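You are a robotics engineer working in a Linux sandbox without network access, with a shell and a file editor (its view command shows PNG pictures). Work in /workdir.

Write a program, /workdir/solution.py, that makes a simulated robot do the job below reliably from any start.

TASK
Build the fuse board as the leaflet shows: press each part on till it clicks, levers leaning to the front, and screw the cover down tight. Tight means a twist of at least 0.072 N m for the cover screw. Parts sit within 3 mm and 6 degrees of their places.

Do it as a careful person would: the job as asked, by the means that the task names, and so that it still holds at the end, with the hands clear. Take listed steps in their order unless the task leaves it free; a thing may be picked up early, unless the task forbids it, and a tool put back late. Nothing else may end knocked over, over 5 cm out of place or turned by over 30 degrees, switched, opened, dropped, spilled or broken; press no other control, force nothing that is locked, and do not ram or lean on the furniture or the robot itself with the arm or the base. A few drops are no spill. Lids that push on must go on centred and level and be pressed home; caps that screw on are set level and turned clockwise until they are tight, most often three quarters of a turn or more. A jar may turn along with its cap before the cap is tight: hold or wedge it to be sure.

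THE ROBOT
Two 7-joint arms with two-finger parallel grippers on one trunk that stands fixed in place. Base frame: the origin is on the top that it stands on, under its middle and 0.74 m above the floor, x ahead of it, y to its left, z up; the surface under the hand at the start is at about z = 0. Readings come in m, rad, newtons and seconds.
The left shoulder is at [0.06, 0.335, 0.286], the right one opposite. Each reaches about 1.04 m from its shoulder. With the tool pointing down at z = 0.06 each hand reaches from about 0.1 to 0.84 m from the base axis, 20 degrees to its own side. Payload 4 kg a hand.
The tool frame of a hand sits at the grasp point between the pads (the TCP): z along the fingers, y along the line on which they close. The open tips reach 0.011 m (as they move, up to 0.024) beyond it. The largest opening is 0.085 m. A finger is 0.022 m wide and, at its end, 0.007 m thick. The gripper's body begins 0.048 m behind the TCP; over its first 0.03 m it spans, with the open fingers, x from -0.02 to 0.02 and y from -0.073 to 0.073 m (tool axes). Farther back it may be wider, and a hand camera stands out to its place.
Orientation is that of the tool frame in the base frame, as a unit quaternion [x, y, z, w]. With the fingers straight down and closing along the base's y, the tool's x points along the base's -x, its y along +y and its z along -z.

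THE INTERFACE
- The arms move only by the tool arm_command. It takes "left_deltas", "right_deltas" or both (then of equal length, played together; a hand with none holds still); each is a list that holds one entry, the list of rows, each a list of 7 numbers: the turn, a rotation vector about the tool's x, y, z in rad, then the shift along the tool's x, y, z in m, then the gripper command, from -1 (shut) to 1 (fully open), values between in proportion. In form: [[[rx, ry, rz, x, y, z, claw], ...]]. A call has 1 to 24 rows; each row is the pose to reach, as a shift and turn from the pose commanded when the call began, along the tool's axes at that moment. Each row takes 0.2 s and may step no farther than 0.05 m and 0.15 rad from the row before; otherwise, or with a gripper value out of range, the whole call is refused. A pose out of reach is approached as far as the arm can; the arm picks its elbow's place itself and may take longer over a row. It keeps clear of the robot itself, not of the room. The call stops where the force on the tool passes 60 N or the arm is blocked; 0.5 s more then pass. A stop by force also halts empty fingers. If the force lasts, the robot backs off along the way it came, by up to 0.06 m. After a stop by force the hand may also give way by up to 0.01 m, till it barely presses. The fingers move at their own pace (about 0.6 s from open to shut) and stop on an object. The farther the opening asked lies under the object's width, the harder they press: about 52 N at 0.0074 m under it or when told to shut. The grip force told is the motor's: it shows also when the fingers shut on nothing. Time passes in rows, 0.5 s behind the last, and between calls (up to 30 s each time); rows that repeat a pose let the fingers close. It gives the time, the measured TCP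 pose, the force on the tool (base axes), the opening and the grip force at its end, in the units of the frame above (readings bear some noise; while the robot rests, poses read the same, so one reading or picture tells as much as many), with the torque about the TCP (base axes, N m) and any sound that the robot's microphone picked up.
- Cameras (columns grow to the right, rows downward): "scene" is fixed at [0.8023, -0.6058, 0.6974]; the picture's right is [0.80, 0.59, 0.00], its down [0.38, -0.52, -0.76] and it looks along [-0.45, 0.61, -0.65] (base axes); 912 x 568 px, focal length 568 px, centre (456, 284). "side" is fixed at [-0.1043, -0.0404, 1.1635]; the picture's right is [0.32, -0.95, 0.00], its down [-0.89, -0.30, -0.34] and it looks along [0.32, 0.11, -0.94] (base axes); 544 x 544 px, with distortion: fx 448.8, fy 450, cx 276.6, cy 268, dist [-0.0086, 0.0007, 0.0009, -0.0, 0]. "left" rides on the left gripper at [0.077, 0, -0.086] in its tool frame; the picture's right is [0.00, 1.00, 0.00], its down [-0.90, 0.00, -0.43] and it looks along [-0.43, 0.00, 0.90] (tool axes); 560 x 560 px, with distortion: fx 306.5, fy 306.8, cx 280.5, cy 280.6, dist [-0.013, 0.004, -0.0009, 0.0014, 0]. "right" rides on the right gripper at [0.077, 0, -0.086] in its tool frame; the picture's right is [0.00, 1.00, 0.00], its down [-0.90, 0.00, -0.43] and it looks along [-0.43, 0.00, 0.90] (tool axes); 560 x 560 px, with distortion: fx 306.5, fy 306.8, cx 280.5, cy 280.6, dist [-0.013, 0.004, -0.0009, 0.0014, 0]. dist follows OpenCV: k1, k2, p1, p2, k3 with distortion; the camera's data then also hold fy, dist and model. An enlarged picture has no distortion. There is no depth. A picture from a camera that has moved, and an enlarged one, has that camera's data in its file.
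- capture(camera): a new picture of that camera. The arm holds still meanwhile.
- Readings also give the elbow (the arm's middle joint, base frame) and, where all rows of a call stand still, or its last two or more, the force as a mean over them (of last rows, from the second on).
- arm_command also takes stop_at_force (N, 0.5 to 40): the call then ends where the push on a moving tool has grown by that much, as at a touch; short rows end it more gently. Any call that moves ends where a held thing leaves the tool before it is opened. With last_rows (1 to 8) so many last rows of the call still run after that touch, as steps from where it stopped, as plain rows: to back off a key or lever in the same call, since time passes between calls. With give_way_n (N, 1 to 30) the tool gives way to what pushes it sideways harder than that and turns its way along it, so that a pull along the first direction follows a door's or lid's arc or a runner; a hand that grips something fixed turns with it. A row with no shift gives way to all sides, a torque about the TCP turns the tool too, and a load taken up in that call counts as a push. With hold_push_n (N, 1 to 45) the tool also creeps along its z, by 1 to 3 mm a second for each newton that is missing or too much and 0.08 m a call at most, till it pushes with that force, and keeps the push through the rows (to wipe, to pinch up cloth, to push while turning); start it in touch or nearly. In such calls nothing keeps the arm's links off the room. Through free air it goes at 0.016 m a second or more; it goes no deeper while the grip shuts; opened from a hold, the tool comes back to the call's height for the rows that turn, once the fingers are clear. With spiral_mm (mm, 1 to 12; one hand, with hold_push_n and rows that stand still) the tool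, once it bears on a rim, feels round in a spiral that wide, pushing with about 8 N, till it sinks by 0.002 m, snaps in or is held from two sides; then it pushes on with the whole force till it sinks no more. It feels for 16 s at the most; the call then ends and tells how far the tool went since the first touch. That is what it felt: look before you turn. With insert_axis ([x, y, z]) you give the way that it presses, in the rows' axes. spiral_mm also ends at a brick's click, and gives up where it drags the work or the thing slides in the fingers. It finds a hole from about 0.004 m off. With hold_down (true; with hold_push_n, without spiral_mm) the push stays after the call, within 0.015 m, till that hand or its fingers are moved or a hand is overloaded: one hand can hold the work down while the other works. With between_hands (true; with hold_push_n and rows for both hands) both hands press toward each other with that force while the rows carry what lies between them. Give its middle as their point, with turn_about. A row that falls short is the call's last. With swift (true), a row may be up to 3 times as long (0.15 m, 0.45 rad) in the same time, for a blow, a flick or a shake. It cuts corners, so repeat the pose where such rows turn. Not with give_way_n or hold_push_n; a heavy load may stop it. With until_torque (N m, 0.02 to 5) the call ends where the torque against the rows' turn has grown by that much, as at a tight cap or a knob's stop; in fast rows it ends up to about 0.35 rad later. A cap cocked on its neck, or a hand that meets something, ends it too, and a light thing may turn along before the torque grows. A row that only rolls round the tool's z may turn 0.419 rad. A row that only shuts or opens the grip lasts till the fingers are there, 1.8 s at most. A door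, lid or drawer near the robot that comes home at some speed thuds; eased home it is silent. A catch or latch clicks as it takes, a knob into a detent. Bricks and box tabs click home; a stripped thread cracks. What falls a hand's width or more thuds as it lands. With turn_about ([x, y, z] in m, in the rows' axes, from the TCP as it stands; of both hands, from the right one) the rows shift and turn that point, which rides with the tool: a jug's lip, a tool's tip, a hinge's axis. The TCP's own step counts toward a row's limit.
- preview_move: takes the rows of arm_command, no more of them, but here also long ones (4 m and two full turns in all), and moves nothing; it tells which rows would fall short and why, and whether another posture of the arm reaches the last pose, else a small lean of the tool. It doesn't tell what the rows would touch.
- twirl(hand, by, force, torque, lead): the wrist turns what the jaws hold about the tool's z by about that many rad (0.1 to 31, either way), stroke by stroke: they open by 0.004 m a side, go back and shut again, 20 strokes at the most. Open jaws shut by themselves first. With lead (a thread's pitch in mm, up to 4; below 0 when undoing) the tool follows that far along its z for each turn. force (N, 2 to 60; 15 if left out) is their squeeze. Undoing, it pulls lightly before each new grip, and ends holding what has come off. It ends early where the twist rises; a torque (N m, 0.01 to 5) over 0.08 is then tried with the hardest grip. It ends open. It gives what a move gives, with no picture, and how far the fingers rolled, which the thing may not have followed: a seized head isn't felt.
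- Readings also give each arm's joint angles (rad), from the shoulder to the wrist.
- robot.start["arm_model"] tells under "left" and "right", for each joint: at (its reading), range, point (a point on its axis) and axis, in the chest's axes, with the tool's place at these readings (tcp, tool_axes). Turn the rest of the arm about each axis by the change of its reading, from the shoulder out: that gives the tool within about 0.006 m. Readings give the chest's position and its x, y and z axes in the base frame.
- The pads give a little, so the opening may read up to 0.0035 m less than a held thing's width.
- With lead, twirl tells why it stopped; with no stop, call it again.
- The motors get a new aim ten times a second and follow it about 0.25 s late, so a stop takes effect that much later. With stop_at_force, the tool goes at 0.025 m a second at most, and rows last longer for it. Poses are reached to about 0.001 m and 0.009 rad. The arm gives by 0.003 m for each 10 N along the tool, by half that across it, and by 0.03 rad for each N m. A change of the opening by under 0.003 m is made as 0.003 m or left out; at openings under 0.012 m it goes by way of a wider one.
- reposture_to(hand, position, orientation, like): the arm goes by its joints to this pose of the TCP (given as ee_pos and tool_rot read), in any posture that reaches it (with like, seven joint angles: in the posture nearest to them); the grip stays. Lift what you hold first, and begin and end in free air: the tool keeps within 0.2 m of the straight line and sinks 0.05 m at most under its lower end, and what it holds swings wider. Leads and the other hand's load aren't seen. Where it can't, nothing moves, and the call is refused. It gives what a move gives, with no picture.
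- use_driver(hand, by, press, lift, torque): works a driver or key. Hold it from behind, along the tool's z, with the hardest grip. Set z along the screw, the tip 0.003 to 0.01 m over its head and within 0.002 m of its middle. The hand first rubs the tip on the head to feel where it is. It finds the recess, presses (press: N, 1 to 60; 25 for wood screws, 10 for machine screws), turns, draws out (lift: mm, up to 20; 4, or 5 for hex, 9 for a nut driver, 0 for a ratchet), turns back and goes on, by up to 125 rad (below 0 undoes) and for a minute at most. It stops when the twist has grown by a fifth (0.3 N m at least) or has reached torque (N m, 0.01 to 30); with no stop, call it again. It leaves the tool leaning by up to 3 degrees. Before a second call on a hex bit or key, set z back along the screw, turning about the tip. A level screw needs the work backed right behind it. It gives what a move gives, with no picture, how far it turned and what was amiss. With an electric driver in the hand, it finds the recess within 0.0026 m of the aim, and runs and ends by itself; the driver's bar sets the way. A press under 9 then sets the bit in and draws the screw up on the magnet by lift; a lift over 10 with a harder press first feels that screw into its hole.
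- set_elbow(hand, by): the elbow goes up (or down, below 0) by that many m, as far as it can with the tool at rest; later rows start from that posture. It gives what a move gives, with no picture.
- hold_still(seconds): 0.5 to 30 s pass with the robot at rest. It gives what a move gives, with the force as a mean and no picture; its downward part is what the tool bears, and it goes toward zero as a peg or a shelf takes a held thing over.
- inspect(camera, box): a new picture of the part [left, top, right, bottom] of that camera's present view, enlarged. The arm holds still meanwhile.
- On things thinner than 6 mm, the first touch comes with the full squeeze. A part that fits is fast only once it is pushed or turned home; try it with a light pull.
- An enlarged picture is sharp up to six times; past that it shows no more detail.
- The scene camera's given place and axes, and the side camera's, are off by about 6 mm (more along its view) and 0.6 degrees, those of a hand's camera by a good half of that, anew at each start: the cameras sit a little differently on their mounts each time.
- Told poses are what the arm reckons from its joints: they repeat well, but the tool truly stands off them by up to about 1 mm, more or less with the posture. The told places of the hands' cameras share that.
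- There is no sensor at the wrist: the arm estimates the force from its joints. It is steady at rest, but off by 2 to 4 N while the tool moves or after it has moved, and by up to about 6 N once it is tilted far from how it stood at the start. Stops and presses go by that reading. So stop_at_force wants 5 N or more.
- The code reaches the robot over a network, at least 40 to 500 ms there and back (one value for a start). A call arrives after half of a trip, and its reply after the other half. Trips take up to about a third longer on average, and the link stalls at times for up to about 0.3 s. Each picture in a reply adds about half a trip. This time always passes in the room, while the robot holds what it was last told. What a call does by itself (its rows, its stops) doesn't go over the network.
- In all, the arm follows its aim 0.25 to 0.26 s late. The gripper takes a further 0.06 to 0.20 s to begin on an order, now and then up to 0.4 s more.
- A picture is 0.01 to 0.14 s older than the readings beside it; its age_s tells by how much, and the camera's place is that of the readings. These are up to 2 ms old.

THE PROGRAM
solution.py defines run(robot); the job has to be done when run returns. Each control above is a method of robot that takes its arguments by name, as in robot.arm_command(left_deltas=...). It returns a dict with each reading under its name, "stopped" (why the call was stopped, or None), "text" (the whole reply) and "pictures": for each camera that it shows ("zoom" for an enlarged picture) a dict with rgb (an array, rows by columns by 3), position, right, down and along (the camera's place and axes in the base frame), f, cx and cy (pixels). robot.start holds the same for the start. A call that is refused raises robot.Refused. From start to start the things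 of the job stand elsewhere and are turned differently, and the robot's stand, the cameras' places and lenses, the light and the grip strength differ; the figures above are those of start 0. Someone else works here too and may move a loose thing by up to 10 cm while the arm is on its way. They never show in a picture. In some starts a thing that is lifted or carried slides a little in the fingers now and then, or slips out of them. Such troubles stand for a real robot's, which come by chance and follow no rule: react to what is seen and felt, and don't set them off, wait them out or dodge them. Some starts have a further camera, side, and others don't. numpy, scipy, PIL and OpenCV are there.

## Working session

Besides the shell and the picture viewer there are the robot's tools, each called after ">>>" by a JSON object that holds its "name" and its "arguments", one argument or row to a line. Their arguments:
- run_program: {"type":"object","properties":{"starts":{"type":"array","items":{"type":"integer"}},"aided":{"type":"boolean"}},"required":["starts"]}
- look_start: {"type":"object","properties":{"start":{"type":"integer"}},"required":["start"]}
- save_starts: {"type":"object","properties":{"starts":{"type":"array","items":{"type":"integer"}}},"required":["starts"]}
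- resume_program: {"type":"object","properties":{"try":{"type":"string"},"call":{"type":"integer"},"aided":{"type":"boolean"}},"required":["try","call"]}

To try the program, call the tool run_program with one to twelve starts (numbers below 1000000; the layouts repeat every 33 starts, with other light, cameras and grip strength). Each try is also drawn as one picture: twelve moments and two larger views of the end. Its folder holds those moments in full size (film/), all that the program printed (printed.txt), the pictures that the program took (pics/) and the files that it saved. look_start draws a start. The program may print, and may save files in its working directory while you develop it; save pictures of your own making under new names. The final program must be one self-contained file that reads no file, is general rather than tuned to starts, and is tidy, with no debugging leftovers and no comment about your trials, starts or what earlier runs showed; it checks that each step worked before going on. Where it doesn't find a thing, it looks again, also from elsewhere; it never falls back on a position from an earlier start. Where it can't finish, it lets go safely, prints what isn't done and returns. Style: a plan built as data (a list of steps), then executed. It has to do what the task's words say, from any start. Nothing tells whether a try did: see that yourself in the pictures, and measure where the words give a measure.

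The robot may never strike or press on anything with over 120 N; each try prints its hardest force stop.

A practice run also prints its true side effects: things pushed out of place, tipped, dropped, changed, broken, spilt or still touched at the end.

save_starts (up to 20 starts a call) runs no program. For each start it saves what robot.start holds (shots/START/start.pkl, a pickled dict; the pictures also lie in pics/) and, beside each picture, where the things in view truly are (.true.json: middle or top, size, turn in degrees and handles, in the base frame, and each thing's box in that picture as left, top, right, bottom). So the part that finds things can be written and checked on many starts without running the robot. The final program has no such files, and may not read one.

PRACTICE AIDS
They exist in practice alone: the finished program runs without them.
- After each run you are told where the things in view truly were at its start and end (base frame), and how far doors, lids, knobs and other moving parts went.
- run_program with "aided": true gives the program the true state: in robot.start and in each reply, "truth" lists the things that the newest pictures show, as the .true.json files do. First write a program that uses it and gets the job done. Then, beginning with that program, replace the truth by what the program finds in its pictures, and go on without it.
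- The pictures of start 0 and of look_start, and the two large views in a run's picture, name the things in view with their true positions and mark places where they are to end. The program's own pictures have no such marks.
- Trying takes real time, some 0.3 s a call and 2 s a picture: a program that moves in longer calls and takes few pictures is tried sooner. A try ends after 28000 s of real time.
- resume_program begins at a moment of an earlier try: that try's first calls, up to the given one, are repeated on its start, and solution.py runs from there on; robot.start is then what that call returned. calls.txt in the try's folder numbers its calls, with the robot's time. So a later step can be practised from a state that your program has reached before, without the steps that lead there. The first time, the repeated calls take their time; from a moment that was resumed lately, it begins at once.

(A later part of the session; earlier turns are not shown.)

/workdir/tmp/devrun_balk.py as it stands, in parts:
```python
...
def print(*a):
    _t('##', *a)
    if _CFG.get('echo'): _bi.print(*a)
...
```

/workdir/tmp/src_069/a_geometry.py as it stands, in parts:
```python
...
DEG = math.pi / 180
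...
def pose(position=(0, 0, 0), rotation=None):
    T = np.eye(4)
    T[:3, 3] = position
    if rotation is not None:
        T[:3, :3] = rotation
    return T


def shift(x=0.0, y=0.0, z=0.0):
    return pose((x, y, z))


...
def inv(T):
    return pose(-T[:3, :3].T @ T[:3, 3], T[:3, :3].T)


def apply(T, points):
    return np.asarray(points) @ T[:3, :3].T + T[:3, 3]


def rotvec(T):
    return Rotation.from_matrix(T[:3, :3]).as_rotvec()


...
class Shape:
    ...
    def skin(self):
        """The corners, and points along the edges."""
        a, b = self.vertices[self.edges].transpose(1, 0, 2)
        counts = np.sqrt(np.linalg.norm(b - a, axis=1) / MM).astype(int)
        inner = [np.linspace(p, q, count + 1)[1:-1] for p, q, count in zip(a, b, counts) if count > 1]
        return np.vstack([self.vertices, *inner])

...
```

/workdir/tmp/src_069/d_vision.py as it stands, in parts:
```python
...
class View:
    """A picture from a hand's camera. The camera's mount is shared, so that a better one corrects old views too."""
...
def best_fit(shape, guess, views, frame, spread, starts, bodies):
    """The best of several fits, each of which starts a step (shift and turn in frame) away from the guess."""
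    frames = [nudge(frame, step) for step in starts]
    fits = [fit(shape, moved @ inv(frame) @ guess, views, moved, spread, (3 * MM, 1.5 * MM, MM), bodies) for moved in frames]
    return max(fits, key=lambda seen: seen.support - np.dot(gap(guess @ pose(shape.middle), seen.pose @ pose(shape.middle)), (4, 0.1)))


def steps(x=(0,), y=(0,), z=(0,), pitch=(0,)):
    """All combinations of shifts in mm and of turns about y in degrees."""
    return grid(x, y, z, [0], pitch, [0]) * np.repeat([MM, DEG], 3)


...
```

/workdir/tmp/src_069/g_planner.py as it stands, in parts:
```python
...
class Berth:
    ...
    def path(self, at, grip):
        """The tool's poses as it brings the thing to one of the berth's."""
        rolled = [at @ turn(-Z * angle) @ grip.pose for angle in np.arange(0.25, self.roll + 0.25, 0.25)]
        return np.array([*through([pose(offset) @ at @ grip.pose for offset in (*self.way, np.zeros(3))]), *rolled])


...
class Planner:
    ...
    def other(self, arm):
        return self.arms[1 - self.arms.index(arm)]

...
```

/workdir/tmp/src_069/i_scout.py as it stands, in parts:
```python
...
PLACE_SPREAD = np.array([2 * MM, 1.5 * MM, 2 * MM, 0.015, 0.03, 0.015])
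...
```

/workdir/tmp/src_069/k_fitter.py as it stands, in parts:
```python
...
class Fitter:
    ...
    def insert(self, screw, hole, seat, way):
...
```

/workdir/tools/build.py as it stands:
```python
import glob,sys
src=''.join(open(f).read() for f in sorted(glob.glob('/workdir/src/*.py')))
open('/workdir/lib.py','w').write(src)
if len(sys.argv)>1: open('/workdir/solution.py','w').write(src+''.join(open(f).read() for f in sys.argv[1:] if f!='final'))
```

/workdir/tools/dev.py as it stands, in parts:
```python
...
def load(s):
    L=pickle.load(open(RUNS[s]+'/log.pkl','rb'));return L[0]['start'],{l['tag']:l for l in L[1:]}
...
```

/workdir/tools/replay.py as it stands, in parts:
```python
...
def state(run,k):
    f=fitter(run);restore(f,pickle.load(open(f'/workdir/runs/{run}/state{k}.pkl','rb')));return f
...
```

View /workdir/runs/069_start455/film.png

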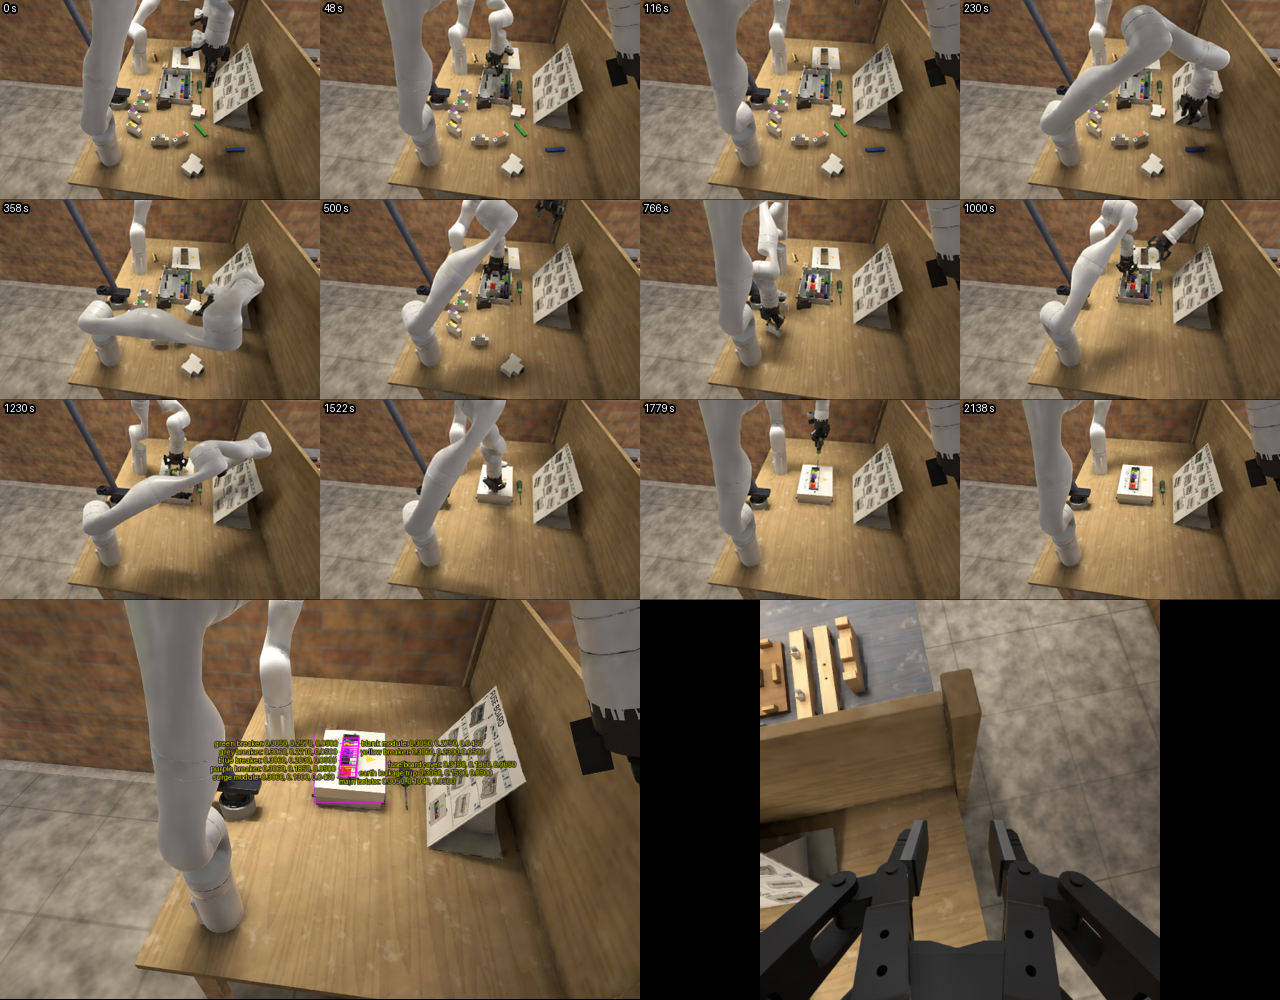

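```bash
cd /workdir; python - <<'E'
import cv2,glob,numpy as np
ims=[]
for n in (701,702,709,710,745,746,779,780,920,921,965,966):
    f=glob.glob(f'runs/069_start455/pics/{n}_*.png')[0]
    im=cv2.imread(f); im=cv2.resize(im,(480,480)); cv2.putText(im,f.split('/')[-1],(4,16),0,0.5,(0,255,255),1); ims.append(im)
cv2.imwrite('tmp/m.png',np.vstack([np.hstack(ims[i:i+4]) for i in range(0,12,4)]))
E
cat runs/069_start455/pics/709_zoom.json; cat src/d_vision.py
```

```text
{"position": [0.3062, 0.1043, 0.2468], "right": [-1.0, -0.0057, 0.0011], "down": [-0.0046, 0.8956, 0.4449], "along": [-0.0036, 0.4449, -0.8956], "f": 302.8, "cx": 281.9, "cy": 279.5, "age_s": 0.021}

# ---------------------------------------------------------------- pictures, and fitting shapes to them

EDGE_SLOPE = 0.04
SIZE_SPREAD = 0.4 * MM              # by how much a thing may be larger or smaller than its shape
MOUNT_SPREAD = np.array([2.5 * MM, 2.5 * MM, 4 * MM, 0.005, 0.005, 0.005])
ARM_SPREAD = np.array([0.4 * MM, 0.4 * MM, 0.4 * MM, 0.003, 0.003, 0.002])


def in_sight(eye, points, bodies):
    """Which points none of the bodies hides from eye."""
    seen = np.ones(len(points), bool)
    for shape, T in bodies:
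        if seen.any():
            local = apply(inv(T), np.vstack([eye, points[seen]]))
            seen[seen] = (1 - shape.cast(local[0], local[1:])[0]) * np.linalg.norm(local[1:] - local[0], axis=1) < 1.5 * MM
    return seen


class View:
    """A picture from a hand's camera. The camera's mount is shared, so that a better one corrects old views too."""

    def __init__(self, picture, told, mount, robot=()):
        self.picture, self.told, self.mount, self.robot = picture, told, mount, robot
        self.focal = np.array([picture["f"], picture.get("fy", picture["f"])])
        self.centre = np.array([picture["cx"], picture["cy"]]) - 0.5
        self.size = np.array(picture["rgb"].shape[1::-1])

    @cached_property
    def shade(self):
        return np.log(cv2.GaussianBlur(self.picture["rgb"].astype(np.float32), (0, 0), 0.7) + 12)

    @property
    def pose(self):
        return nudge(self.told, self.mount)

    @cached_property
    def tints(self):
        return tints(self)

    def project(self, points):
        local = apply(inv(self.pose), points)
        flat = np.clip(local[..., :2] / np.maximum(local[..., 2:], 1e-3), -1.6, 1.6)
        k1, k2, p1, p2, _ = self.picture.get("dist", np.zeros(5))
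        square = (flat ** 2).sum(-1, keepdims=True)
        flat = flat * (1 + k1 * square + k2 * square ** 2 + 2 * (flat @ (p2, p1))[..., None]) + square * (p2, p1)
        return self.centre + self.focal * flat

    def grain(self, point):
        """The width of a pixel at a point."""
        return np.linalg.norm(point - self.told[:3, 3]) / self.focal[0]

    def shows(self, points, bodies=()):
        """Which points are in the picture and hidden neither by the robot nor by the given bodies."""
        uv = self.project(points)
        seen = ((uv > 3) & (uv < self.size - 4)).all(-1)
        seen[seen] = in_sight(self.pose[:3, 3], points[seen], (*self.robot, *bodies))
        return seen

    @staticmethod
    def read(image, uv):
        uv = uv.astype(np.float32)
        return cv2.remap(image, uv[..., 0], uv[..., 1], cv2.INTER_LINEAR, borderMode=cv2.BORDER_REPLICATE)

    def edges(self, shape, T, reach, bodies):
        """For points on the shape's outline: how a motion moves them across it, and the edges that lie within reach."""
        grain = self.grain(apply(T, shape.middle))
        points, along, weight = shape.outline(apply(inv(T), self.pose[:3, 3]), max(5 * grain, shape.radius / 40))
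        points, along = apply(T, points), along @ T[:3, :3].T
        seen = self.shows(points, bodies)
        if seen.sum() < 8:
            return None
        points, along = points[seen], along[seen]
        uv = self.project(points)
        motion = (self.project(points[:, None] + 1e-4 * np.eye(3)) - uv[:, None]) / 1e-4
        tangent = unit(np.einsum("ij,ijk->ik", along, motion))
        normal = tangent[:, ::-1] * (-1, 1)
        ticks = np.arange(-(far := math.ceil(max(reach / grain, 1.5) + 1)), far + 0.1, 0.5)
        across = uv[:, None] + ticks[:, None] * normal[:, None]
        profile = sum(self.read(self.shade, across + k * tangent[:, None]) for k in (-1.5, 0, 1.5)) / 3
        slope = np.linalg.norm(profile[:, 2:] - profile[:, :-2], axis=2)
        before, here, after = slope[:, :-2], slope[:, 1:-1], slope[:, 2:]
        peak = (here > before) & (here >= after)
        places = ticks[2:-2] + np.where(peak, 0.25 * (before - after) / np.minimum(before - 2 * here + after, -1e-9), 0)
        strengths = peak * here ** 2 / (here ** 2 + EDGE_SLOPE ** 2)
        return points, np.einsum("ijk,ik->ij", motion, normal), places, strengths, weight[seen], np.full(len(uv), grain)


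@dataclass
class Fit:
    pose: np.ndarray
    support: float = 0.0            # the share of the outline that has an edge under it
    doubt: np.ndarray = None        # the covariance of the shift and turn in the frame of the fit


def fit(shape, guess, views, frame, spread, reaches, bodies=()):
    """Moves a shape till its outline lies on the edges in the views. spread: how far it may shift and turn in frame."""
    move, result = np.zeros(6), Fit(guess, 0.0, np.diag(np.square(spread)))
    for reach in reaches:
        found = [e for view in views if (e := view.edges(shape, result.pose, reach, bodies))]
        if not found:
            return Fit(result.pose, 0.0, result.doubt)
        width = max(e[2].shape[1] for e in found)
        points, across, weight, grain = (np.concatenate([e[i] for e in found]) for i in (0, 1, 4, 5))
        places, strengths = (np.vstack([np.pad(e[i], ((0, 0), (0, width - e[i].shape[1]))) for e in found]) for i in (2, 3))
        swell = (across * (points - apply(result.pose, shape.middle))).sum(1) * SIZE_SPREAD / shape.radius
        moved = nudge(frame, move * spread)
        across = across @ moved[:3, :3]
        J = np.column_stack([np.hstack([across, np.cross(apply(inv(moved), points), across)]) * spread, swell])
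        step = np.zeros(7)
        for share in (0.6, 0.5, 0.4, 0.3, 0.25, 0.2, 0.15, 0.1, 0.1):
            blur = np.maximum(share * reach / grain, 0.7)
            misses = places - (J @ step)[:, None]
            pulls = strengths * np.exp(-0.5 * (misses / blur[:, None]) ** 2)
            scale = 0.25 * weight / (pulls.sum(1) + 0.15) / blur ** 2
            stiffness = J.T @ (J * (scale * pulls.sum(1))[:, None]) + np.eye(7)
            step += np.linalg.solve(stiffness, J.T @ (scale * (pulls * misses).sum(1)) - np.append(move, 0) - step)
        move += step[:6]
        tolerance = np.maximum(0.8, 0.3 * MM / grain)[:, None]
        result = Fit(nudge(frame, move * spread) @ inv(frame) @ guess,
                     np.average((strengths * np.exp(-0.5 * (misses / tolerance) ** 2)).max(1), weights=weight),
                     np.linalg.inv(stiffness)[:6, :6] * np.outer(spread, spread))
    return result


def best_fit(shape, guess, views, frame, spread, starts, bodies):
    """The best of several fits, each of which starts a step (shift and turn in frame) away from the guess."""
    frames = [nudge(frame, step) for step in starts]
    fits = [fit(shape, moved @ inv(frame) @ guess, views, moved, spread, (3 * MM, 1.5 * MM, MM), bodies) for moved in frames]
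    return max(fits, key=lambda seen: seen.support - np.dot(gap(guess @ pose(shape.middle), seen.pose @ pose(shape.middle)), (4, 0.1)))


def steps(x=(0,), y=(0,), z=(0,), pitch=(0,)):
    """All combinations of shifts in mm and of turns about y in degrees."""
    return grid(x, y, z, [0], pitch, [0]) * np.repeat([MM, DEG], 3)


def calibrate(box, sightings, mounts):
    """The place of the box and the cameras' mounts that agree best with all its sightings; mounts are changed in place."""
    def place(x):
        return box @ shift(x[0], x[1]) @ turn(Z * x[2])

    def misses(x):
        guessed = dict(zip(mounts, x[3:].reshape(-1, 6)))
        rows = [(x[3:].reshape(-1, 6) / MOUNT_SPREAD).ravel()]
        for side, told, seen, doubt in sightings:
            error = inv(place(x)) @ nudge(told, guessed[side]) @ seen
            rows.append(np.linalg.solve(np.linalg.cholesky(doubt + np.diag(ARM_SPREAD ** 2)), [*error[:3, 3], *rotvec(error)]))
        return np.concatenate(rows)

    x = least_squares(misses, np.concatenate([np.zeros(3), *mounts.values()]), loss="soft_l1", f_scale=2, x_scale=1e-3).x
    for mount, better in zip(mounts.values(), x[3:].reshape(-1, 6)):
        mount[:] = better
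    return place(x)
```

View /workdir/tmp/m.png

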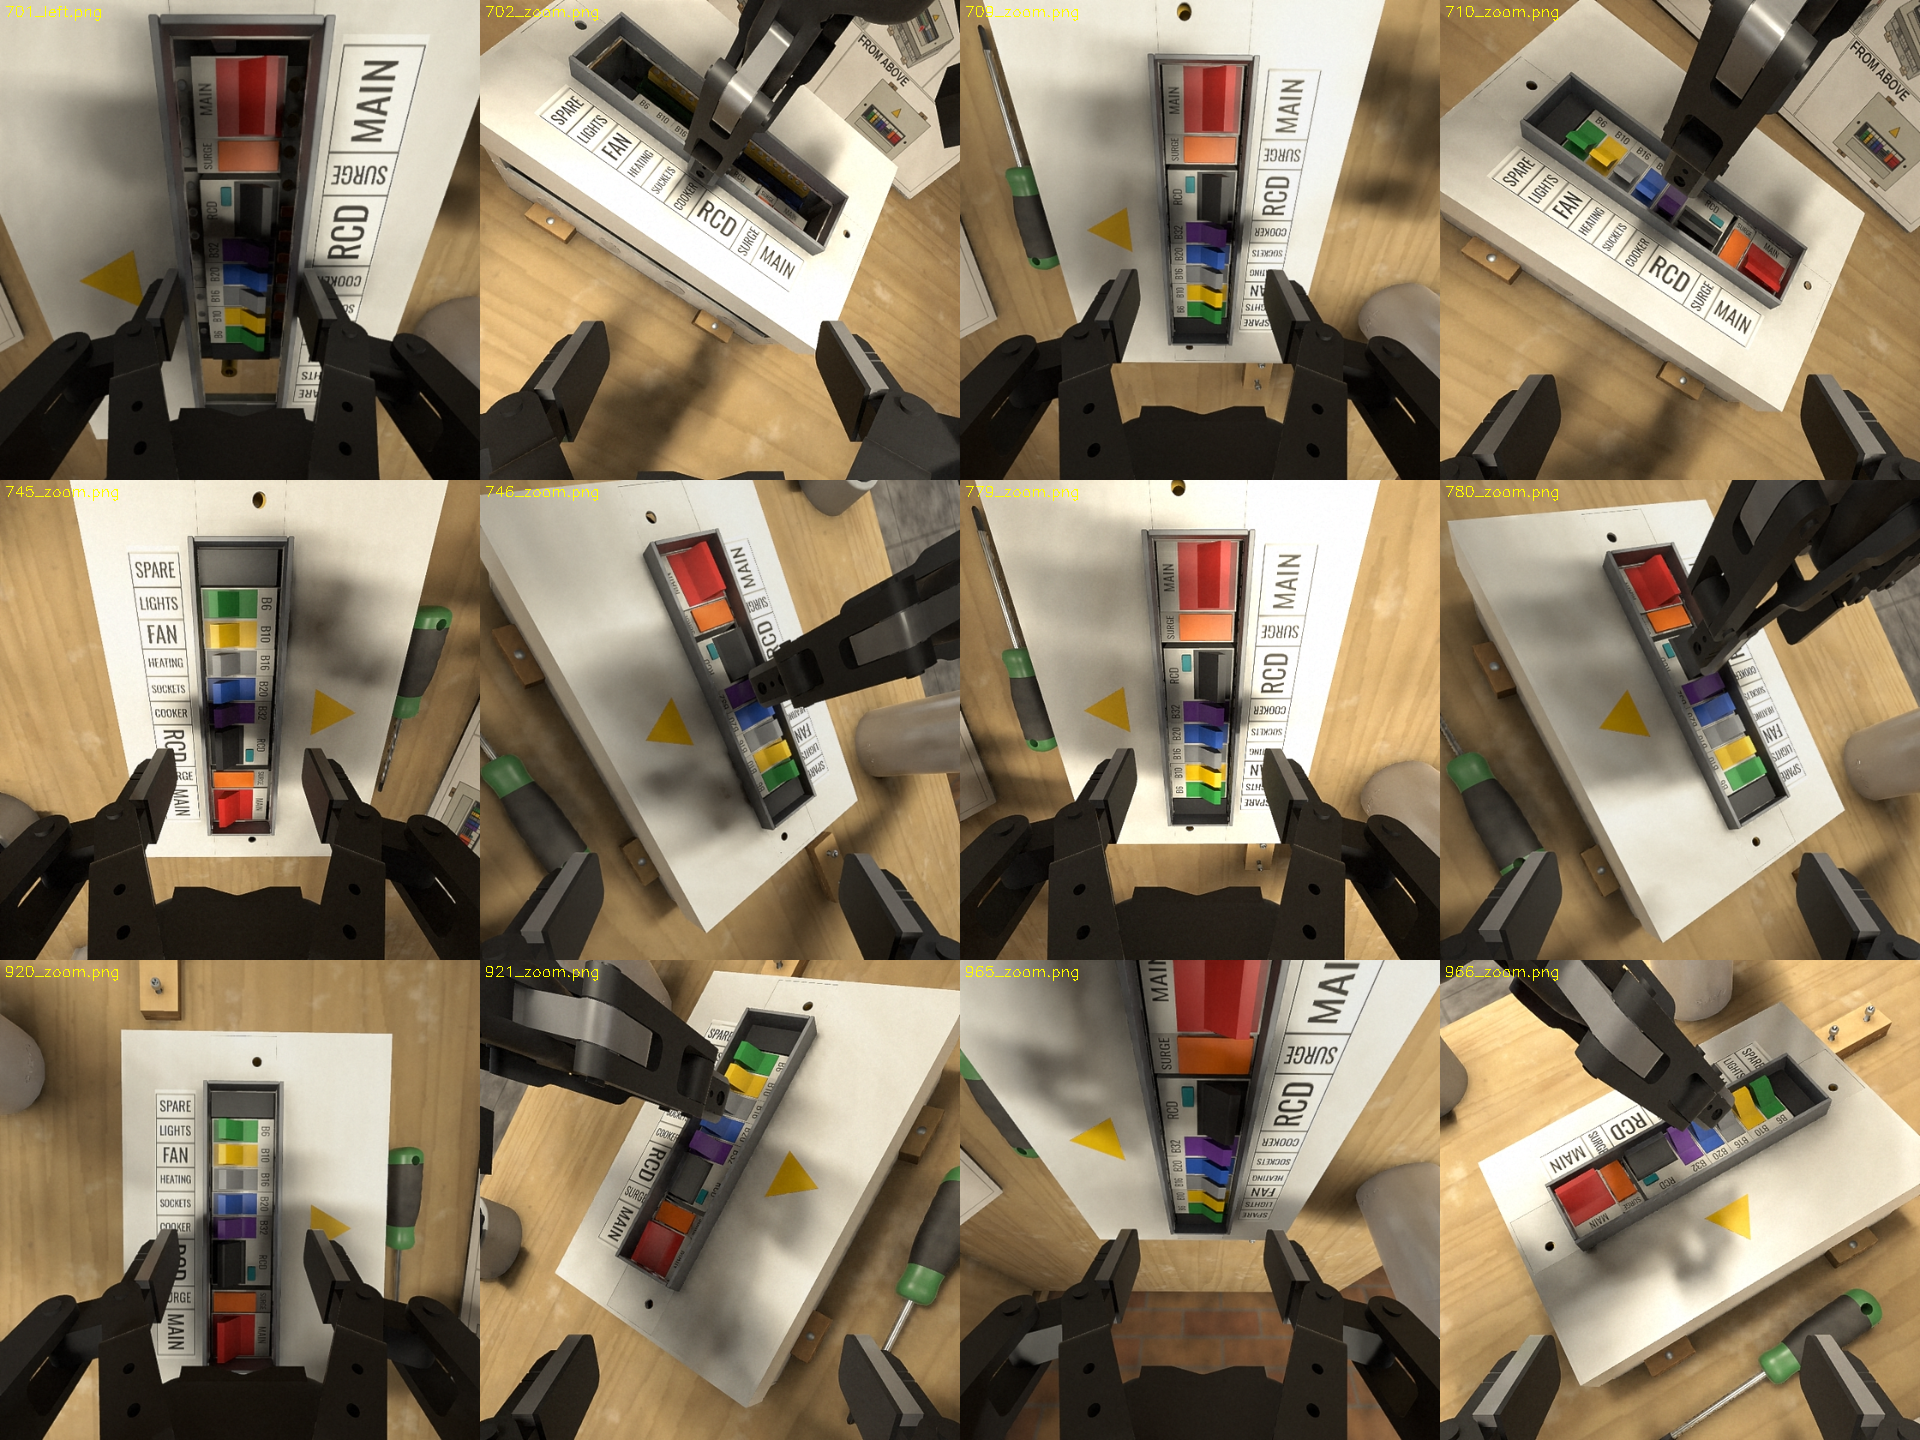

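```bash
cd /workdir; echo "dict(steps=[0,13])" > tmp/cfg.txt; python tools/build.py tools/devrun.py
```

```text
(no output)
```

>>> {"name": "run_program", "arguments": {
  "starts": [455],
  "aided": true
}}

```text
start 455: the program ran to its end; ended at 195 s after 80 calls; force stops 0; side effects: none; picture: runs/070_start455/film.png
truly, at the start (base frame, m): fuse board cover middle [0.367, 0.506, 0.025], turned -87.0 degrees; blank module middle [0.261, 0.003, 0.036], turned -70.0 degrees; green breaker middle [0.138, -0.029, 0.041], turned -89.0 degrees; yellow breaker middle [0.132, -0.187, 0.041], turned -114.0 degrees; grey breaker middle [0.27, -0.236, 0.041], turned -82.0 degrees; blue breaker middle [0.141, 0.057, 0.041], turned -66.0 degrees; purple breaker middle [0.117, -0.103, 0.041], turned -119.0 degrees; earth leakage trip middle [0.432, -0.338, 0.018], turned -70.0 degrees; surge module middle [0.367, -0.213, 0.037], turned -55.0 degrees; main isolator middle [0.458, -0.022, 0.018], turned -43.0 degrees; busbar middle [0.134, 0.51, 0.01], turned -71.0 degrees; green terminal bar middle [0.469, -0.126, 0.008], turned 127.0 degrees; blue terminal bar middle [0.624, -0.219, 0.008], turned -169.0 degrees; green screwdriver middle [0.469, 0.153, 0.015], turned -87.0 degrees; leaflet middle [0.643, 0.127, 0.133], turned -93.0 degrees
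truly, at the end (base frame, m): fuse board cover middle [0.316, 0.185, 0.065], turned -90.0 degrees; blank module middle [0.261, 0.003, 0.036], turned -70.0 degrees; green breaker middle [0.138, -0.029, 0.041], turned -89.0 degrees; yellow breaker middle [0.132, -0.187, 0.041], turned -114.0 degrees; grey breaker middle [0.27, -0.236, 0.041], turned -82.0 degrees; blue breaker middle [0.141, 0.057, 0.041], turned -66.0 degrees; purple breaker middle [0.117, -0.103, 0.041], turned -119.0 degrees; earth leakage trip middle [0.432, -0.338, 0.018], turned -70.0 degrees; surge module middle [0.367, -0.213, 0.037], turned -55.0 degrees; main isolator middle [0.458, -0.022, 0.018], turned -43.0 degrees; busbar middle [0.134, 0.51, 0.01], turned -71.0 degrees; green terminal bar middle [0.469, -0.126, 0.008], turned 127.0 degrees; blue terminal bar middle [0.624, -0.219, 0.008], turned -169.0 degrees; green screwdriver middle [0.469, 0.153, 0.015], turned -87.0 degrees; leaflet middle [0.643, 0.127, 0.133], turned -93.0 degrees
```

```bash
cd /workdir; grep -v "look \|mv [0-9]* " runs/070_start455/trace.txt | cut -c1-260; grep -h "## seat\|## touched" runs/06[038]*/trace.txt | cut -c1-120
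```

```text
[0 0s] ## STEP 0 find everything
[9 20s]   find 0.8s box:0.68@[318.3 184.2  37. ]
[11 23s]   find 0.5s box:0.64@[318.9 185.4  37. ]
[13 25s]   find 0.3s box:NONE
[16 31s]   find 0.6s box:0.67@[314.  187.6  37. ]
[18 33s]   find 0.4s box:0.57@[317.4 188.5  37. ]
[20 36s]   find 0.4s box:0.64@[316.7 184.2  37. ]
[22 39s]   find 0.4s box:0.52@[321.3 186.   37. ]
[42 76s]   cal [315.6 184.8] [ 0.   2.1 -4.  -0.5  2.1 -4.1] [-0.6  4.7 -0.2  2.6  1.6  1.7]
[47 118s]   find 0.6s leaflet:0.69@[623.  127.2 132.5]
[47 118s]   find 1.3s cover:0.74@[368.4 505.9  25. ]
[47 118s]   find 19.7s screwdriver:0.59@[468.4 152.7  11.5] isolator:0.68@[457.4 -22.4  17.8] earth leakage trip:0.76@[ 432.3 -339.6   17.8] purple breaker:0.66@[ 116.5 -104.    41. ] blue breaker:0.70@[141.4  56.3  41. ] grey breaker:0.75@[ 270.6 -236.7   41.
[47 118s] ## STEP 13 put on the cover
[49 149s]   approach 0.2s ('left', 56, 0.0, 0)
[50 149s]   find 0.2s cover:0.83@[367.  505.4  25. ]
[55 157s]   in hand 0.1s cover support 0.78 [ 0.8  0.1 -0.7] [ 0.   0.  -0.2]
[57 161s]   in hand 0.2s cover support 0.81 [ 0.8  0.1 -0.7] [ 0.   0.1 -0.2]
[57 161s]   route 2.1s NONE
[59 172s]   helper ('right', array([-0.1,  0.7, -0.7]))
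[60 172s]   in hand 0.1s cover support 0.82 [ 0.8  0.1 -0.7] [ 0.   0.  -0.2]
[61 172s]   gauge 0.78 [-0.8 -0.8 61.7] [0.1 0.1 0.1] anch [-0.3  0.4  0.1] [-0.3 -0.7 -0.1] true [-1.2 -1.6 62. ]
[68 179s]   in hand 0.1s cover support 0.81 [ 0.8  0.1 -0.7] [ 0.   0.  -0.2]
[69 179s]   gauge 0.76 [-0.3 -1.2 37.5] [-0.3  0.  -0. ] anch [-0.6  0.3  0.3] [-0.4 -0.6  0.1] true [-0.2 -1.6 38. ]
[73 183s]   in hand 0.1s cover support 0.82 [ 0.8  0.1 -0.7] [ 0.   0.  -0.2]
[74 183s]   gauge 0.80 [ 0.4  0.2 37.7] [ 0.   0.  -0.1] anch [-0.5  0.2  0.2] [-0.2 -0.6  0.2] true [-0.2 -0.6 38. ]
[76 192s] ## touched -1.3
[80 195s] ## seat [0. 0. 0.] [0. 0. 0.] true [-0.2  0.4  0. ]
[80 195s] ## END
[80 195s] ## cpu 81 wall 235 mem 370
[723 1341s] ## touched -0.1
[727 1345s] ## seat [0. 0. 0.] [0. 0. 0.] true [0.5 0.7 0. ]
[707 1216s] ## touched -1.3
[711 1219s] ## seat [0. 0. 0.] [0. 0. 0.] true [ 1.1 -0.5  0. ]
[722 1286s] ## touched -1.0
[726 1289s] ## seat [0. 0. 0.] [0. 0. 0.] true [ 0.2 -0.2  0. ]
[690 1361s] ## touched -0.8
[694 1364s] ## seat [0. 0. 0.] [0. 0. 0.] true [ 0.1 -0.8  0. ]
[750 1224s] ## touched -0.6
[754 1226s] ## seat [0. 0. 0.] [0. 0. 0.] true [-0.2 -0.5  0. ]
[789 1497s] ## touched 3.5
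[793 1500s] ## seat [0. 0. 0.] [0. 0. 0.] true [0.2 0.4 0. ]
[671 1373s] ## touched -1.2
[676 1378s] ## seat [0. 0. 0.] [0. 0. 0.] true [ 0.8 -0.4  0. ]
[659 1262s] ## touched -0.1
[663 1265s] ## seat [0. 0. 0.] [0. 0. 0.] true [ 1.2 -0.3  0. ]
[642 1144s] ## touched -0.6
[646 1147s] ## seat [0. 0. 0.] [0. 0. 0.] true [ 0.8 -0.4  0. ]
[715 1270s] ## touched -0.8
[719 1273s] ## seat [0. 0. 0.] [0. 0. 0.] true [-0.2  0.8  0. ]
[750 1120s] ## touched -0.8
[754 1124s] ## seat [0. 0. 0.] [0. 0. 0.] true [-0.3 -0.7  0. ]
[688 1232s] ## touched -1.1
[692 1235s] ## seat [0. 0. 0.] [0. 0. 0.] true [0.2 0.4 0. ]
[708 1416s] ## touched -0.9
[712 1420s] ## seat [0. 0. 0.] [0. 0. 0.] true [-0.3 -0.8  0. ]
[749 1388s] ## touched -0.5
[753 1391s] ## seat [0. 0. 0.] [0. 0. 0.] true [ 0.1 -0.4  0. ]
[716 1307s] ## touched -0.5
[720 1310s] ## seat [0. 0. 0.] [0. 0. 0.] true [0.1 1.  0. ]
[678 1306s] ## touched 0.6
[682 1309s] ## seat [0. 0. 0.] [0. 0. 0.] true [1.4 0.7 0. ]
[690 1371s] ## touched -0.2
[694 1375s] ## seat [0. 0. 0.] [0. 0. 0.] true [-1.4 -0.2  0. ]
[701 1346s] ## touched -1.4
[705 1350s] ## seat [0. 0. 0.] [0. 0. 0.] true [ 0.1 -1.   0. ]
[595 980s] ## touched -1.1
[599 982s] ## seat [0. 0. 0.] [0. 0. 0.] true [1.2 0.2 0. ]
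[695 1313s] ## touched -0.5
[699 1316s] ## seat [0. 0. 0.] [0. 0. 0.] true [-0.1  1.3  0. ]
[665 1220s] ## touched -0.5
[669 1223s] ## seat [0. 0. 0.] [0. 0. 0.] true [-0.1  0.8  0. ]
[769 1468s] ## touched -0.6
[773 1471s] ## seat [0. 0. 0.] [0. 0. 0.] true [0.3 0.6 0. ]
[691 1159s] ## touched -0.9
[695 1162s] ## seat [0. 0. 0.] [0. 0. 0.] true [-0.2  0.7  0. ]
[682 1226s] ## touched -0.5
[687 1230s] ## seat [0. 0. 0.] [0. 0. 0.] true [-0.1  0.5  0. ]
[661 1127s] ## touched -0.7
[665 1129s] ## seat [0. 0. 0.] [0. 0. 0.] true [0.9 0.6 0. ]
[728 1197s] ## touched -0.7
[734 1203s] ## seat [0. 0. 0.] [0. 0. 0.] true [0.6 1.3 0. ]
[752 1314s] ## touched -0.5
[756 1317s] ## seat [0. 0. 0.] [0. 0. 0.] true [0.1 0.5 0. ]
[672 1221s] ## touched -1.6
[677 1225s] ## seat [0. 0. 0.] [0. 0. 0.] true [ 0.8 -1.4  0. ]
```

```bash
cd /workdir; cat > tools/seat455.py <<'E'
import sys; sys.path.insert(0,'tools')
from replay import *
import json
f=state('070_start455',13)
cover=f.things['cover']; target=f.box.pose@shift(z=.04)
def view(run,n,arm):
    p=glob.glob(f'runs/{run}/pics/{n}_*.png')[0]; j=json.load(open(p[:-3]+'json'))
    j['rgb']=cv2.imread(p)[:,:,::-1]
    R=np.column_stack([j['right'],j['down'],j['along']]); R=Rotation.from_matrix(R).as_matrix()
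    return View(j,pose(j['position'],R),arm.mount,())
L,R=f.arms
foot=cover.shape.skin[cover.shape.skin[:,2]<.051]; marks=foot[::len(foot)//40]
B=f.box.pose[:3,:3]
for (a,b,first) in ((709,710,L),(745,746,R),(779,780,R),(920,921,L),(965,966,L)):
    vs=[view('069_start455',a,first),view('069_start455',b,f.planner.other(first))]
    for sel in (vs,vs[:1],vs[1:]):
      for z in (0,4,8):
        s=best_fit(cover.shape,target,sel,pose(apply(target,cover.shape.middle)),PLACE_SPREAD,steps(z=(z,)),())
        print(a,len(sel),z,'%.2f'%s.support,((s.pose-target)[:3,3]@B*1000).round(1),(rotvec(s.pose@inv(target))@B/DEG).round(1),'max %.1f'%((apply(s.pose,marks)-apply(target,marks))[:,2].max()*1000))
E
python tools/seat455.py
```

```text
709 2 0 0.44 [ 1.  -0.6 -1. ] [ 0.2 -1.9 -0.3] max 4.3
709 2 4 0.49 [ 0.4 -0.7  1.4] [-0.5 -1.3 -0.2] max 5.5
709 2 8 0.36 [-0.7  0.2  6.1] [ 0.1  0.  -0.2] max 6.3
709 1 0 0.79 [ 2.9 -0.3  3.1] [-0.  -1.6  0. ] max 7.2
709 1 4 0.71 [ 1.3 -0.2  2.9] [ 0.  -1.9  0. ] max 7.8
709 1 8 0.45 [1.7 0.7 6. ] [ 0.5 -0.  -0.5] max 7.0
709 1 0 0.80 [ 0.  -3.1  2. ] [-0.1 -1.7 -0.1] max 6.5
709 1 4 0.55 [-0.7 -3.7  4.4] [-0.2 -0.7 -0.1] max 6.4
709 1 8 0.32 [-0.3  0.5  6.1] [ 0.1  0.5 -0. ] max 7.6
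745 2 0 0.46 [ 1.5  0.4 -0.6] [-0.2 -0.3 -0.2] max 0.3
745 2 4 0.51 [ 2.1 -0.6  3.1] [-2.2 -1.1 -0.1] max 9.7
745 2 8 0.41 [0.9 0.7 6.4] [ 0.4 -0.7  0.2] max 8.8
745 1 0 0.46 [ 0.8 -0.2  0.7] [ 0.5 -0.2  0.8] max 2.2
745 1 4 0.82 [ 2.1 -1.5  3.6] [-0.  -1.7  0.1] max 7.8
745 1 8 0.58 [-0.1 -0.6  6.3] [ 0.1 -1.2 -0.5] max 9.4
745 1 0 0.57 [1.6 1.3 1. ] [-0.1 -0.6 -0.1] max 2.6
745 1 4 0.50 [1.3 2.2 5.3] [-0.4 -0.1 -0.4] max 6.2
745 1 8 0.37 [-0.2  3.1  9.1] [ 1.4 -0.4  0.9] max 12.6
779 2 0 0.54 [ 1.5 -0.3  2.6] [-0.1 -0.4 -0.2] max 3.7
779 2 4 0.71 [ 1.8 -0.2  3.1] [-0.  -1.6  0. ] max 7.2
779 2 8 0.46 [-0.1  0.7  6. ] [ 0.1 -0.9 -0.1] max 8.5
779 1 0 0.75 [-0.3 -0.2  3.8] [-0.2 -1.4  0. ] max 7.6
779 1 4 0.75 [-0.3 -0.2  4. ] [-0.2 -1.4  0. ] max 7.7
779 1 8 0.52 [-0.7  0.4  5.7] [ 0.3 -0.4 -0.4] max 7.1
779 1 0 0.57 [ 1.3 -0.2  2.3] [ 0. -1. -0.] max 4.9
779 1 4 0.78 [1.6 0.2 3.6] [ 0.  -1.6  0.1] max 7.7
779 1 8 0.49 [-0.5  1.   8.1] [-0.3 -0.2 -0.2] max 9.0
920 2 0 0.48 [3.  0.7 1.4] [-0.1  0.1  0.1] max 1.7
920 2 4 0.39 [1.6 1.3 8.7] [ 0.3 -0.4 -0.5] max 10.3
920 2 8 0.42 [ 1.2 -0.5  8.3] [-0.1  0.2 -0.1] max 8.9
920 1 0 0.55 [1.9 0.6 0.5] [-0.2 -0.5  0.1] max 2.1
920 1 4 0.56 [-0.   0.9  3. ] [-0.1 -1.7  0.2] max 7.3
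920 1 8 0.38 [1.1 0.9 7. ] [-0.9  0.9 -0.2] max 10.7
920 1 0 0.50 [ 0.9 -2.5 -2.2] [ 0.4  1.  -0.3] max 0.9
920 1 4 0.70 [ 1.9 -1.6  4.2] [ 0.1 -1.6  0.2] max 8.4
920 1 8 0.56 [ 1.3 -1.4  6.5] [-0.4 -0.  -0.1] max 7.1
965 2 0 0.76 [ 0.2  0.6 -0.5] [ 0.  -0.1  0.1] max -0.3
965 2 4 0.54 [-0.5  0.3 -0.1] [-0.3 -0.5  0. ] max 1.6
965 2 8 0.28 [-4.3 -1.   3.2] [-0.4 -0.7  0.2] max 5.5
965 1 0 0.80 [ 1.1  0.7 -1.2] [-0.   0.1  0. ] max -1.0
965 1 4 0.53 [-0.8  0.   2.7] [ 0.3 -2.1 -0.5] max 8.3
965 1 8 0.38 [0.3 0.  5.8] [1.2 0.1 0. ] max 8.1
965 1 0 0.78 [-0.   0.1 -1. ] [ 0.  -0.1  0.1] max -0.7
965 1 4 0.49 [-1.9  1.5  4.2] [ 0.3 -0.4  0.1] max 5.7
965 1 8 0.39 [-0.9  2.2  9.2] [-0.2 -0.8  0.2] max 11.7
```

```bash
cd /workdir; cat src/c_shapes.py
```

```text
# ---------------------------------------------------------------- the shapes of the things, in mm

PITCH = 18
RAIL_Y = -10
SCREW_X = 123
HOLDER_X, HOLDER_TOP = 22, 15
COVER_TOP = 77                      # when it is on the box
TRAY_X, TRAY_Y = 58, 66
SLOTS = {"dark": (-90, 1), "green": (-72, 1), "yellow": (-54, 1), "grey": (-36, 1), "blue": (-18, 1),
         "purple": (0, 1), "black": (27, 2), "orange": (54, 1), "red": (81, 2)}


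def box_shape():
    """The open box: x to the right, y to the back, the origin on the bench between the two screw posts."""
    solids = [block("grey", both(140), both(95), (0, 5)), block("", both(105), both(17.4, RAIL_Y), (14, 15))]
    for k, tray in ((-1, "green"), (1, "blue")):
        x = k * TRAY_X
        solids += [block("", both(140), (k * 95, k * 92), (0, 46.3)), block("", (k * 140, k * 137), both(95), (0, 46.3)),
                   hull("dark", block("", (k * 100, k * 107), both(17.4, RAIL_Y), (5, 29)),
                        block("", (k * 101.3, k * 107), both(17.4, RAIL_Y), (5, 31))),
                   block("dark", both(47.7, x), both(11.7, TRAY_Y), (0, 30.5)),
                   block("", both(7, k * SCREW_X), both(7), (0, 56)),
                   rod("brass", k * SCREW_X, 0, 7, (56, 74), 12), rod("", k * SCREW_X, 0, 3.3, (60, 74.05), 8)]
        for j in (-1, 1):
            solids += [block(tray, both(47.7, x), (TRAY_Y + j * 11.7, TRAY_Y + j * 9), (30.5, 36.3)),
                       block(tray, (x + j * 47.7, x + j * 45), both(11.7, TRAY_Y), (30.5, 36.3)),
                       hull("", block("", (k * 140, k * 128), (j * 95, j * 83), (0, 70.5)),
                            block("", (k * 137, k * 131), (j * 92, j * 86), (0, 74)))]
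    solids += [block("dark", both(4.8, x), both(5.8, -62), (0, 51.5)) for x in (-67, 13)]
    solids += [block(colour, both(width * PITCH / 2 - 0.7, x), (33, 51), (0, 5.1)) for colour, (x, width) in SLOTS.items()]
    solids += [block("line", both(0.5, (i - 5.5) * PITCH), (-85, 33), (0, 5.05)) for i in range(12)]
    return Shape(solids)


def module_shape(colour):
    """A module that stands on its feet, its lever leaning to -y."""
    width = SLOTS[colour][1]
    half, body = width * PITCH / 2 - 0.2, "dark" if colour == "dark" else "white"
    solids = [block(body, both(half), both(41), (6, 50)), block(body, both(half), both(22.5), (6, 72))]
    for k in (-1, 1):
        solids.append(hull(body, block("", both(half), (k * 17.8, k * 41), (3, 7)),
                           block("", both(half - 1.2), (k * 20.4, k * 39.9), (0, 3))))
    for x in (np.arange(width) - (width - 1) / 2) * PITCH:
        solids += [rod("hole", x, -31, 3.9, (40, 50.05), 8), rod("steel", x, 32, 3.1, (40, 50.3), 8)]
    if colour == "orange":
        solids.append(block(colour, both(half - 1.1), (-20.7, 10.9), (70, 74.3)))
    elif colour != "dark":
        solids += [block(colour, both(half - 0.9), (-21.6, 11 if colour != "black" else 1), (70, 72.2)),
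                   prism(colour, both(half - 2), [(-12, 72), (1, 72), (-17, 82), (-12, 82)])]
    return Shape(solids)


def bar_shape(colour):
    return Shape([hull(colour, block("", both(44), both(8), (1.2, 16)), block("", both(42.8), both(6.8), (0, 1))),
                  block("brass", both(41), both(4.6), (5, 24)), *(rod("steel", x, 0, 3.1, (20, 24.7), 8) for x in range(-35, 36, 10))])


def busbar_shape():
    solids = [block("cream", both(54), (-14.7, -5), (0, 19))]
    for x in (np.arange(6) - 2.5) * PITCH:
        solids += [block("copper", both(3.5, x), (-6, 14.5), (7.5, 9)), rod("copper", x, 11, 2.3, (0, 8), 6)]
    return Shape(solids)


def cover_shape():
    solids = [block("", both(99.4), (-74, -40), (35, 37.1)),
              ("yellow", np.array([(x, y, z) for x, y in ((-17.7, 42), (17.7, 42), (0, 73)) for z in (35, 37.1)]) * MM)]
    for k in (-1, 1):
        solids += [block("white", both(144.5), (k * 99.5, RAIL_Y + k * 26), (34, 37)),
                   block("white", (k * 144.5, k * 102.5), both(99.5), (34, 37)),
                   block("white", (k * 144.5, k * 141.5), both(99.5), (0, 37)),
                   block("white", both(144.5), (k * 99.5, k * 96.5), (0, 37)),
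                   block("", both(103.6), (RAIL_Y + k * 24.9, RAIL_Y + k * 27.8), (37, 50)),
                   block("", (k * 103.6, k * 101.3), both(27.8, RAIL_Y), (37, 50)),
                   rod("hole", k * SCREW_X, 0, 3.4, (35, 37.05), 12)]
    return Shape(solids)


def screw_shape():
    return Shape([rod("metal", 0, 0, 2.45, (0, 16), 12), rod("metal", 0, 0, (4.4, 4.4, 3.5), (15.5, 18.2, 20), 16)])


def disc_shape(radius):
    return Shape([rod("", 0, 0, radius, (-0.1, 0), 16)])


def holder_shape(screws=()):
    """The wooden block in which the screws wait, with their heads as marks."""
    return Shape([block("timber", both(40), both(18), (0, HOLDER_TOP)), *(rod("steel", x, 0, 4.5, (23, 26), 8) for x in screws)])


def driver_shape():
    """The screwdriver, from its tip up along z."""
    handle = [rod("green", 0, 0, (8.5, 12.9, 12.9), (102, 105.5, 127), 20), rod("dark", 0, 0, (12.9, 16.2, 16.7), (127, 146, 188), 20),
              rod("green", 0, 0, (16.7, 16.1, 13, 7), (188, 197.5, 202.5, 204.5), 20)]
    return Shape([rod("hole", 0, 0, (0.6, 2.9, 2.9), (0, 3, 13.5), 8), rod("metal", 0, 0, 3, (13.5, 103), 12),
                  *((colour, points * (0.95, 1, 1)) for colour, points in handle)])


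def leaflet_shape():
    """The leaning card with its lower edge on the x axis."""
    return Shape([prism("paper", both(210), [(0, 0), (1, 0), (153, 265), (154, 265)])])


def leaflet_bulk():
    """The card together with the stand behind it."""
    return Shape([prism("", both(212), [(-2, 0), (195, 0), (151, 267), (195, 267)])])
```

```bash
cd /workdir; python - <<'E'
import cv2,glob,numpy as np
def crop(n,b):
    f=glob.glob(f'runs/069_start455/pics/{n}_*.png')[0]
    im=cv2.imread(f); s=im.shape[0]/480; x0,y0,x1,y1=[int(v*s) for v in b]
    im=cv2.resize(im[y0:y1,x0:x1],(480,480),interpolation=cv2.INTER_CUBIC); cv2.putText(im,f.split('/')[-1],(4,16),0,0.5,(0,255,255),1); return im
ims=[crop(709,(160,0,330,170)),crop(779,(160,0,330,170)),crop(746,(130,20,280,170)),crop(921,(110,210,260,360)),crop(966,(80,170,230,320)),crop(710,(250,190,400,340))]
cv2.imwrite('tmp/m.png',np.vstack([np.hstack(ims[i:i+3]) for i in range(0,6,3)]))
E
```

```text
(no output)
```

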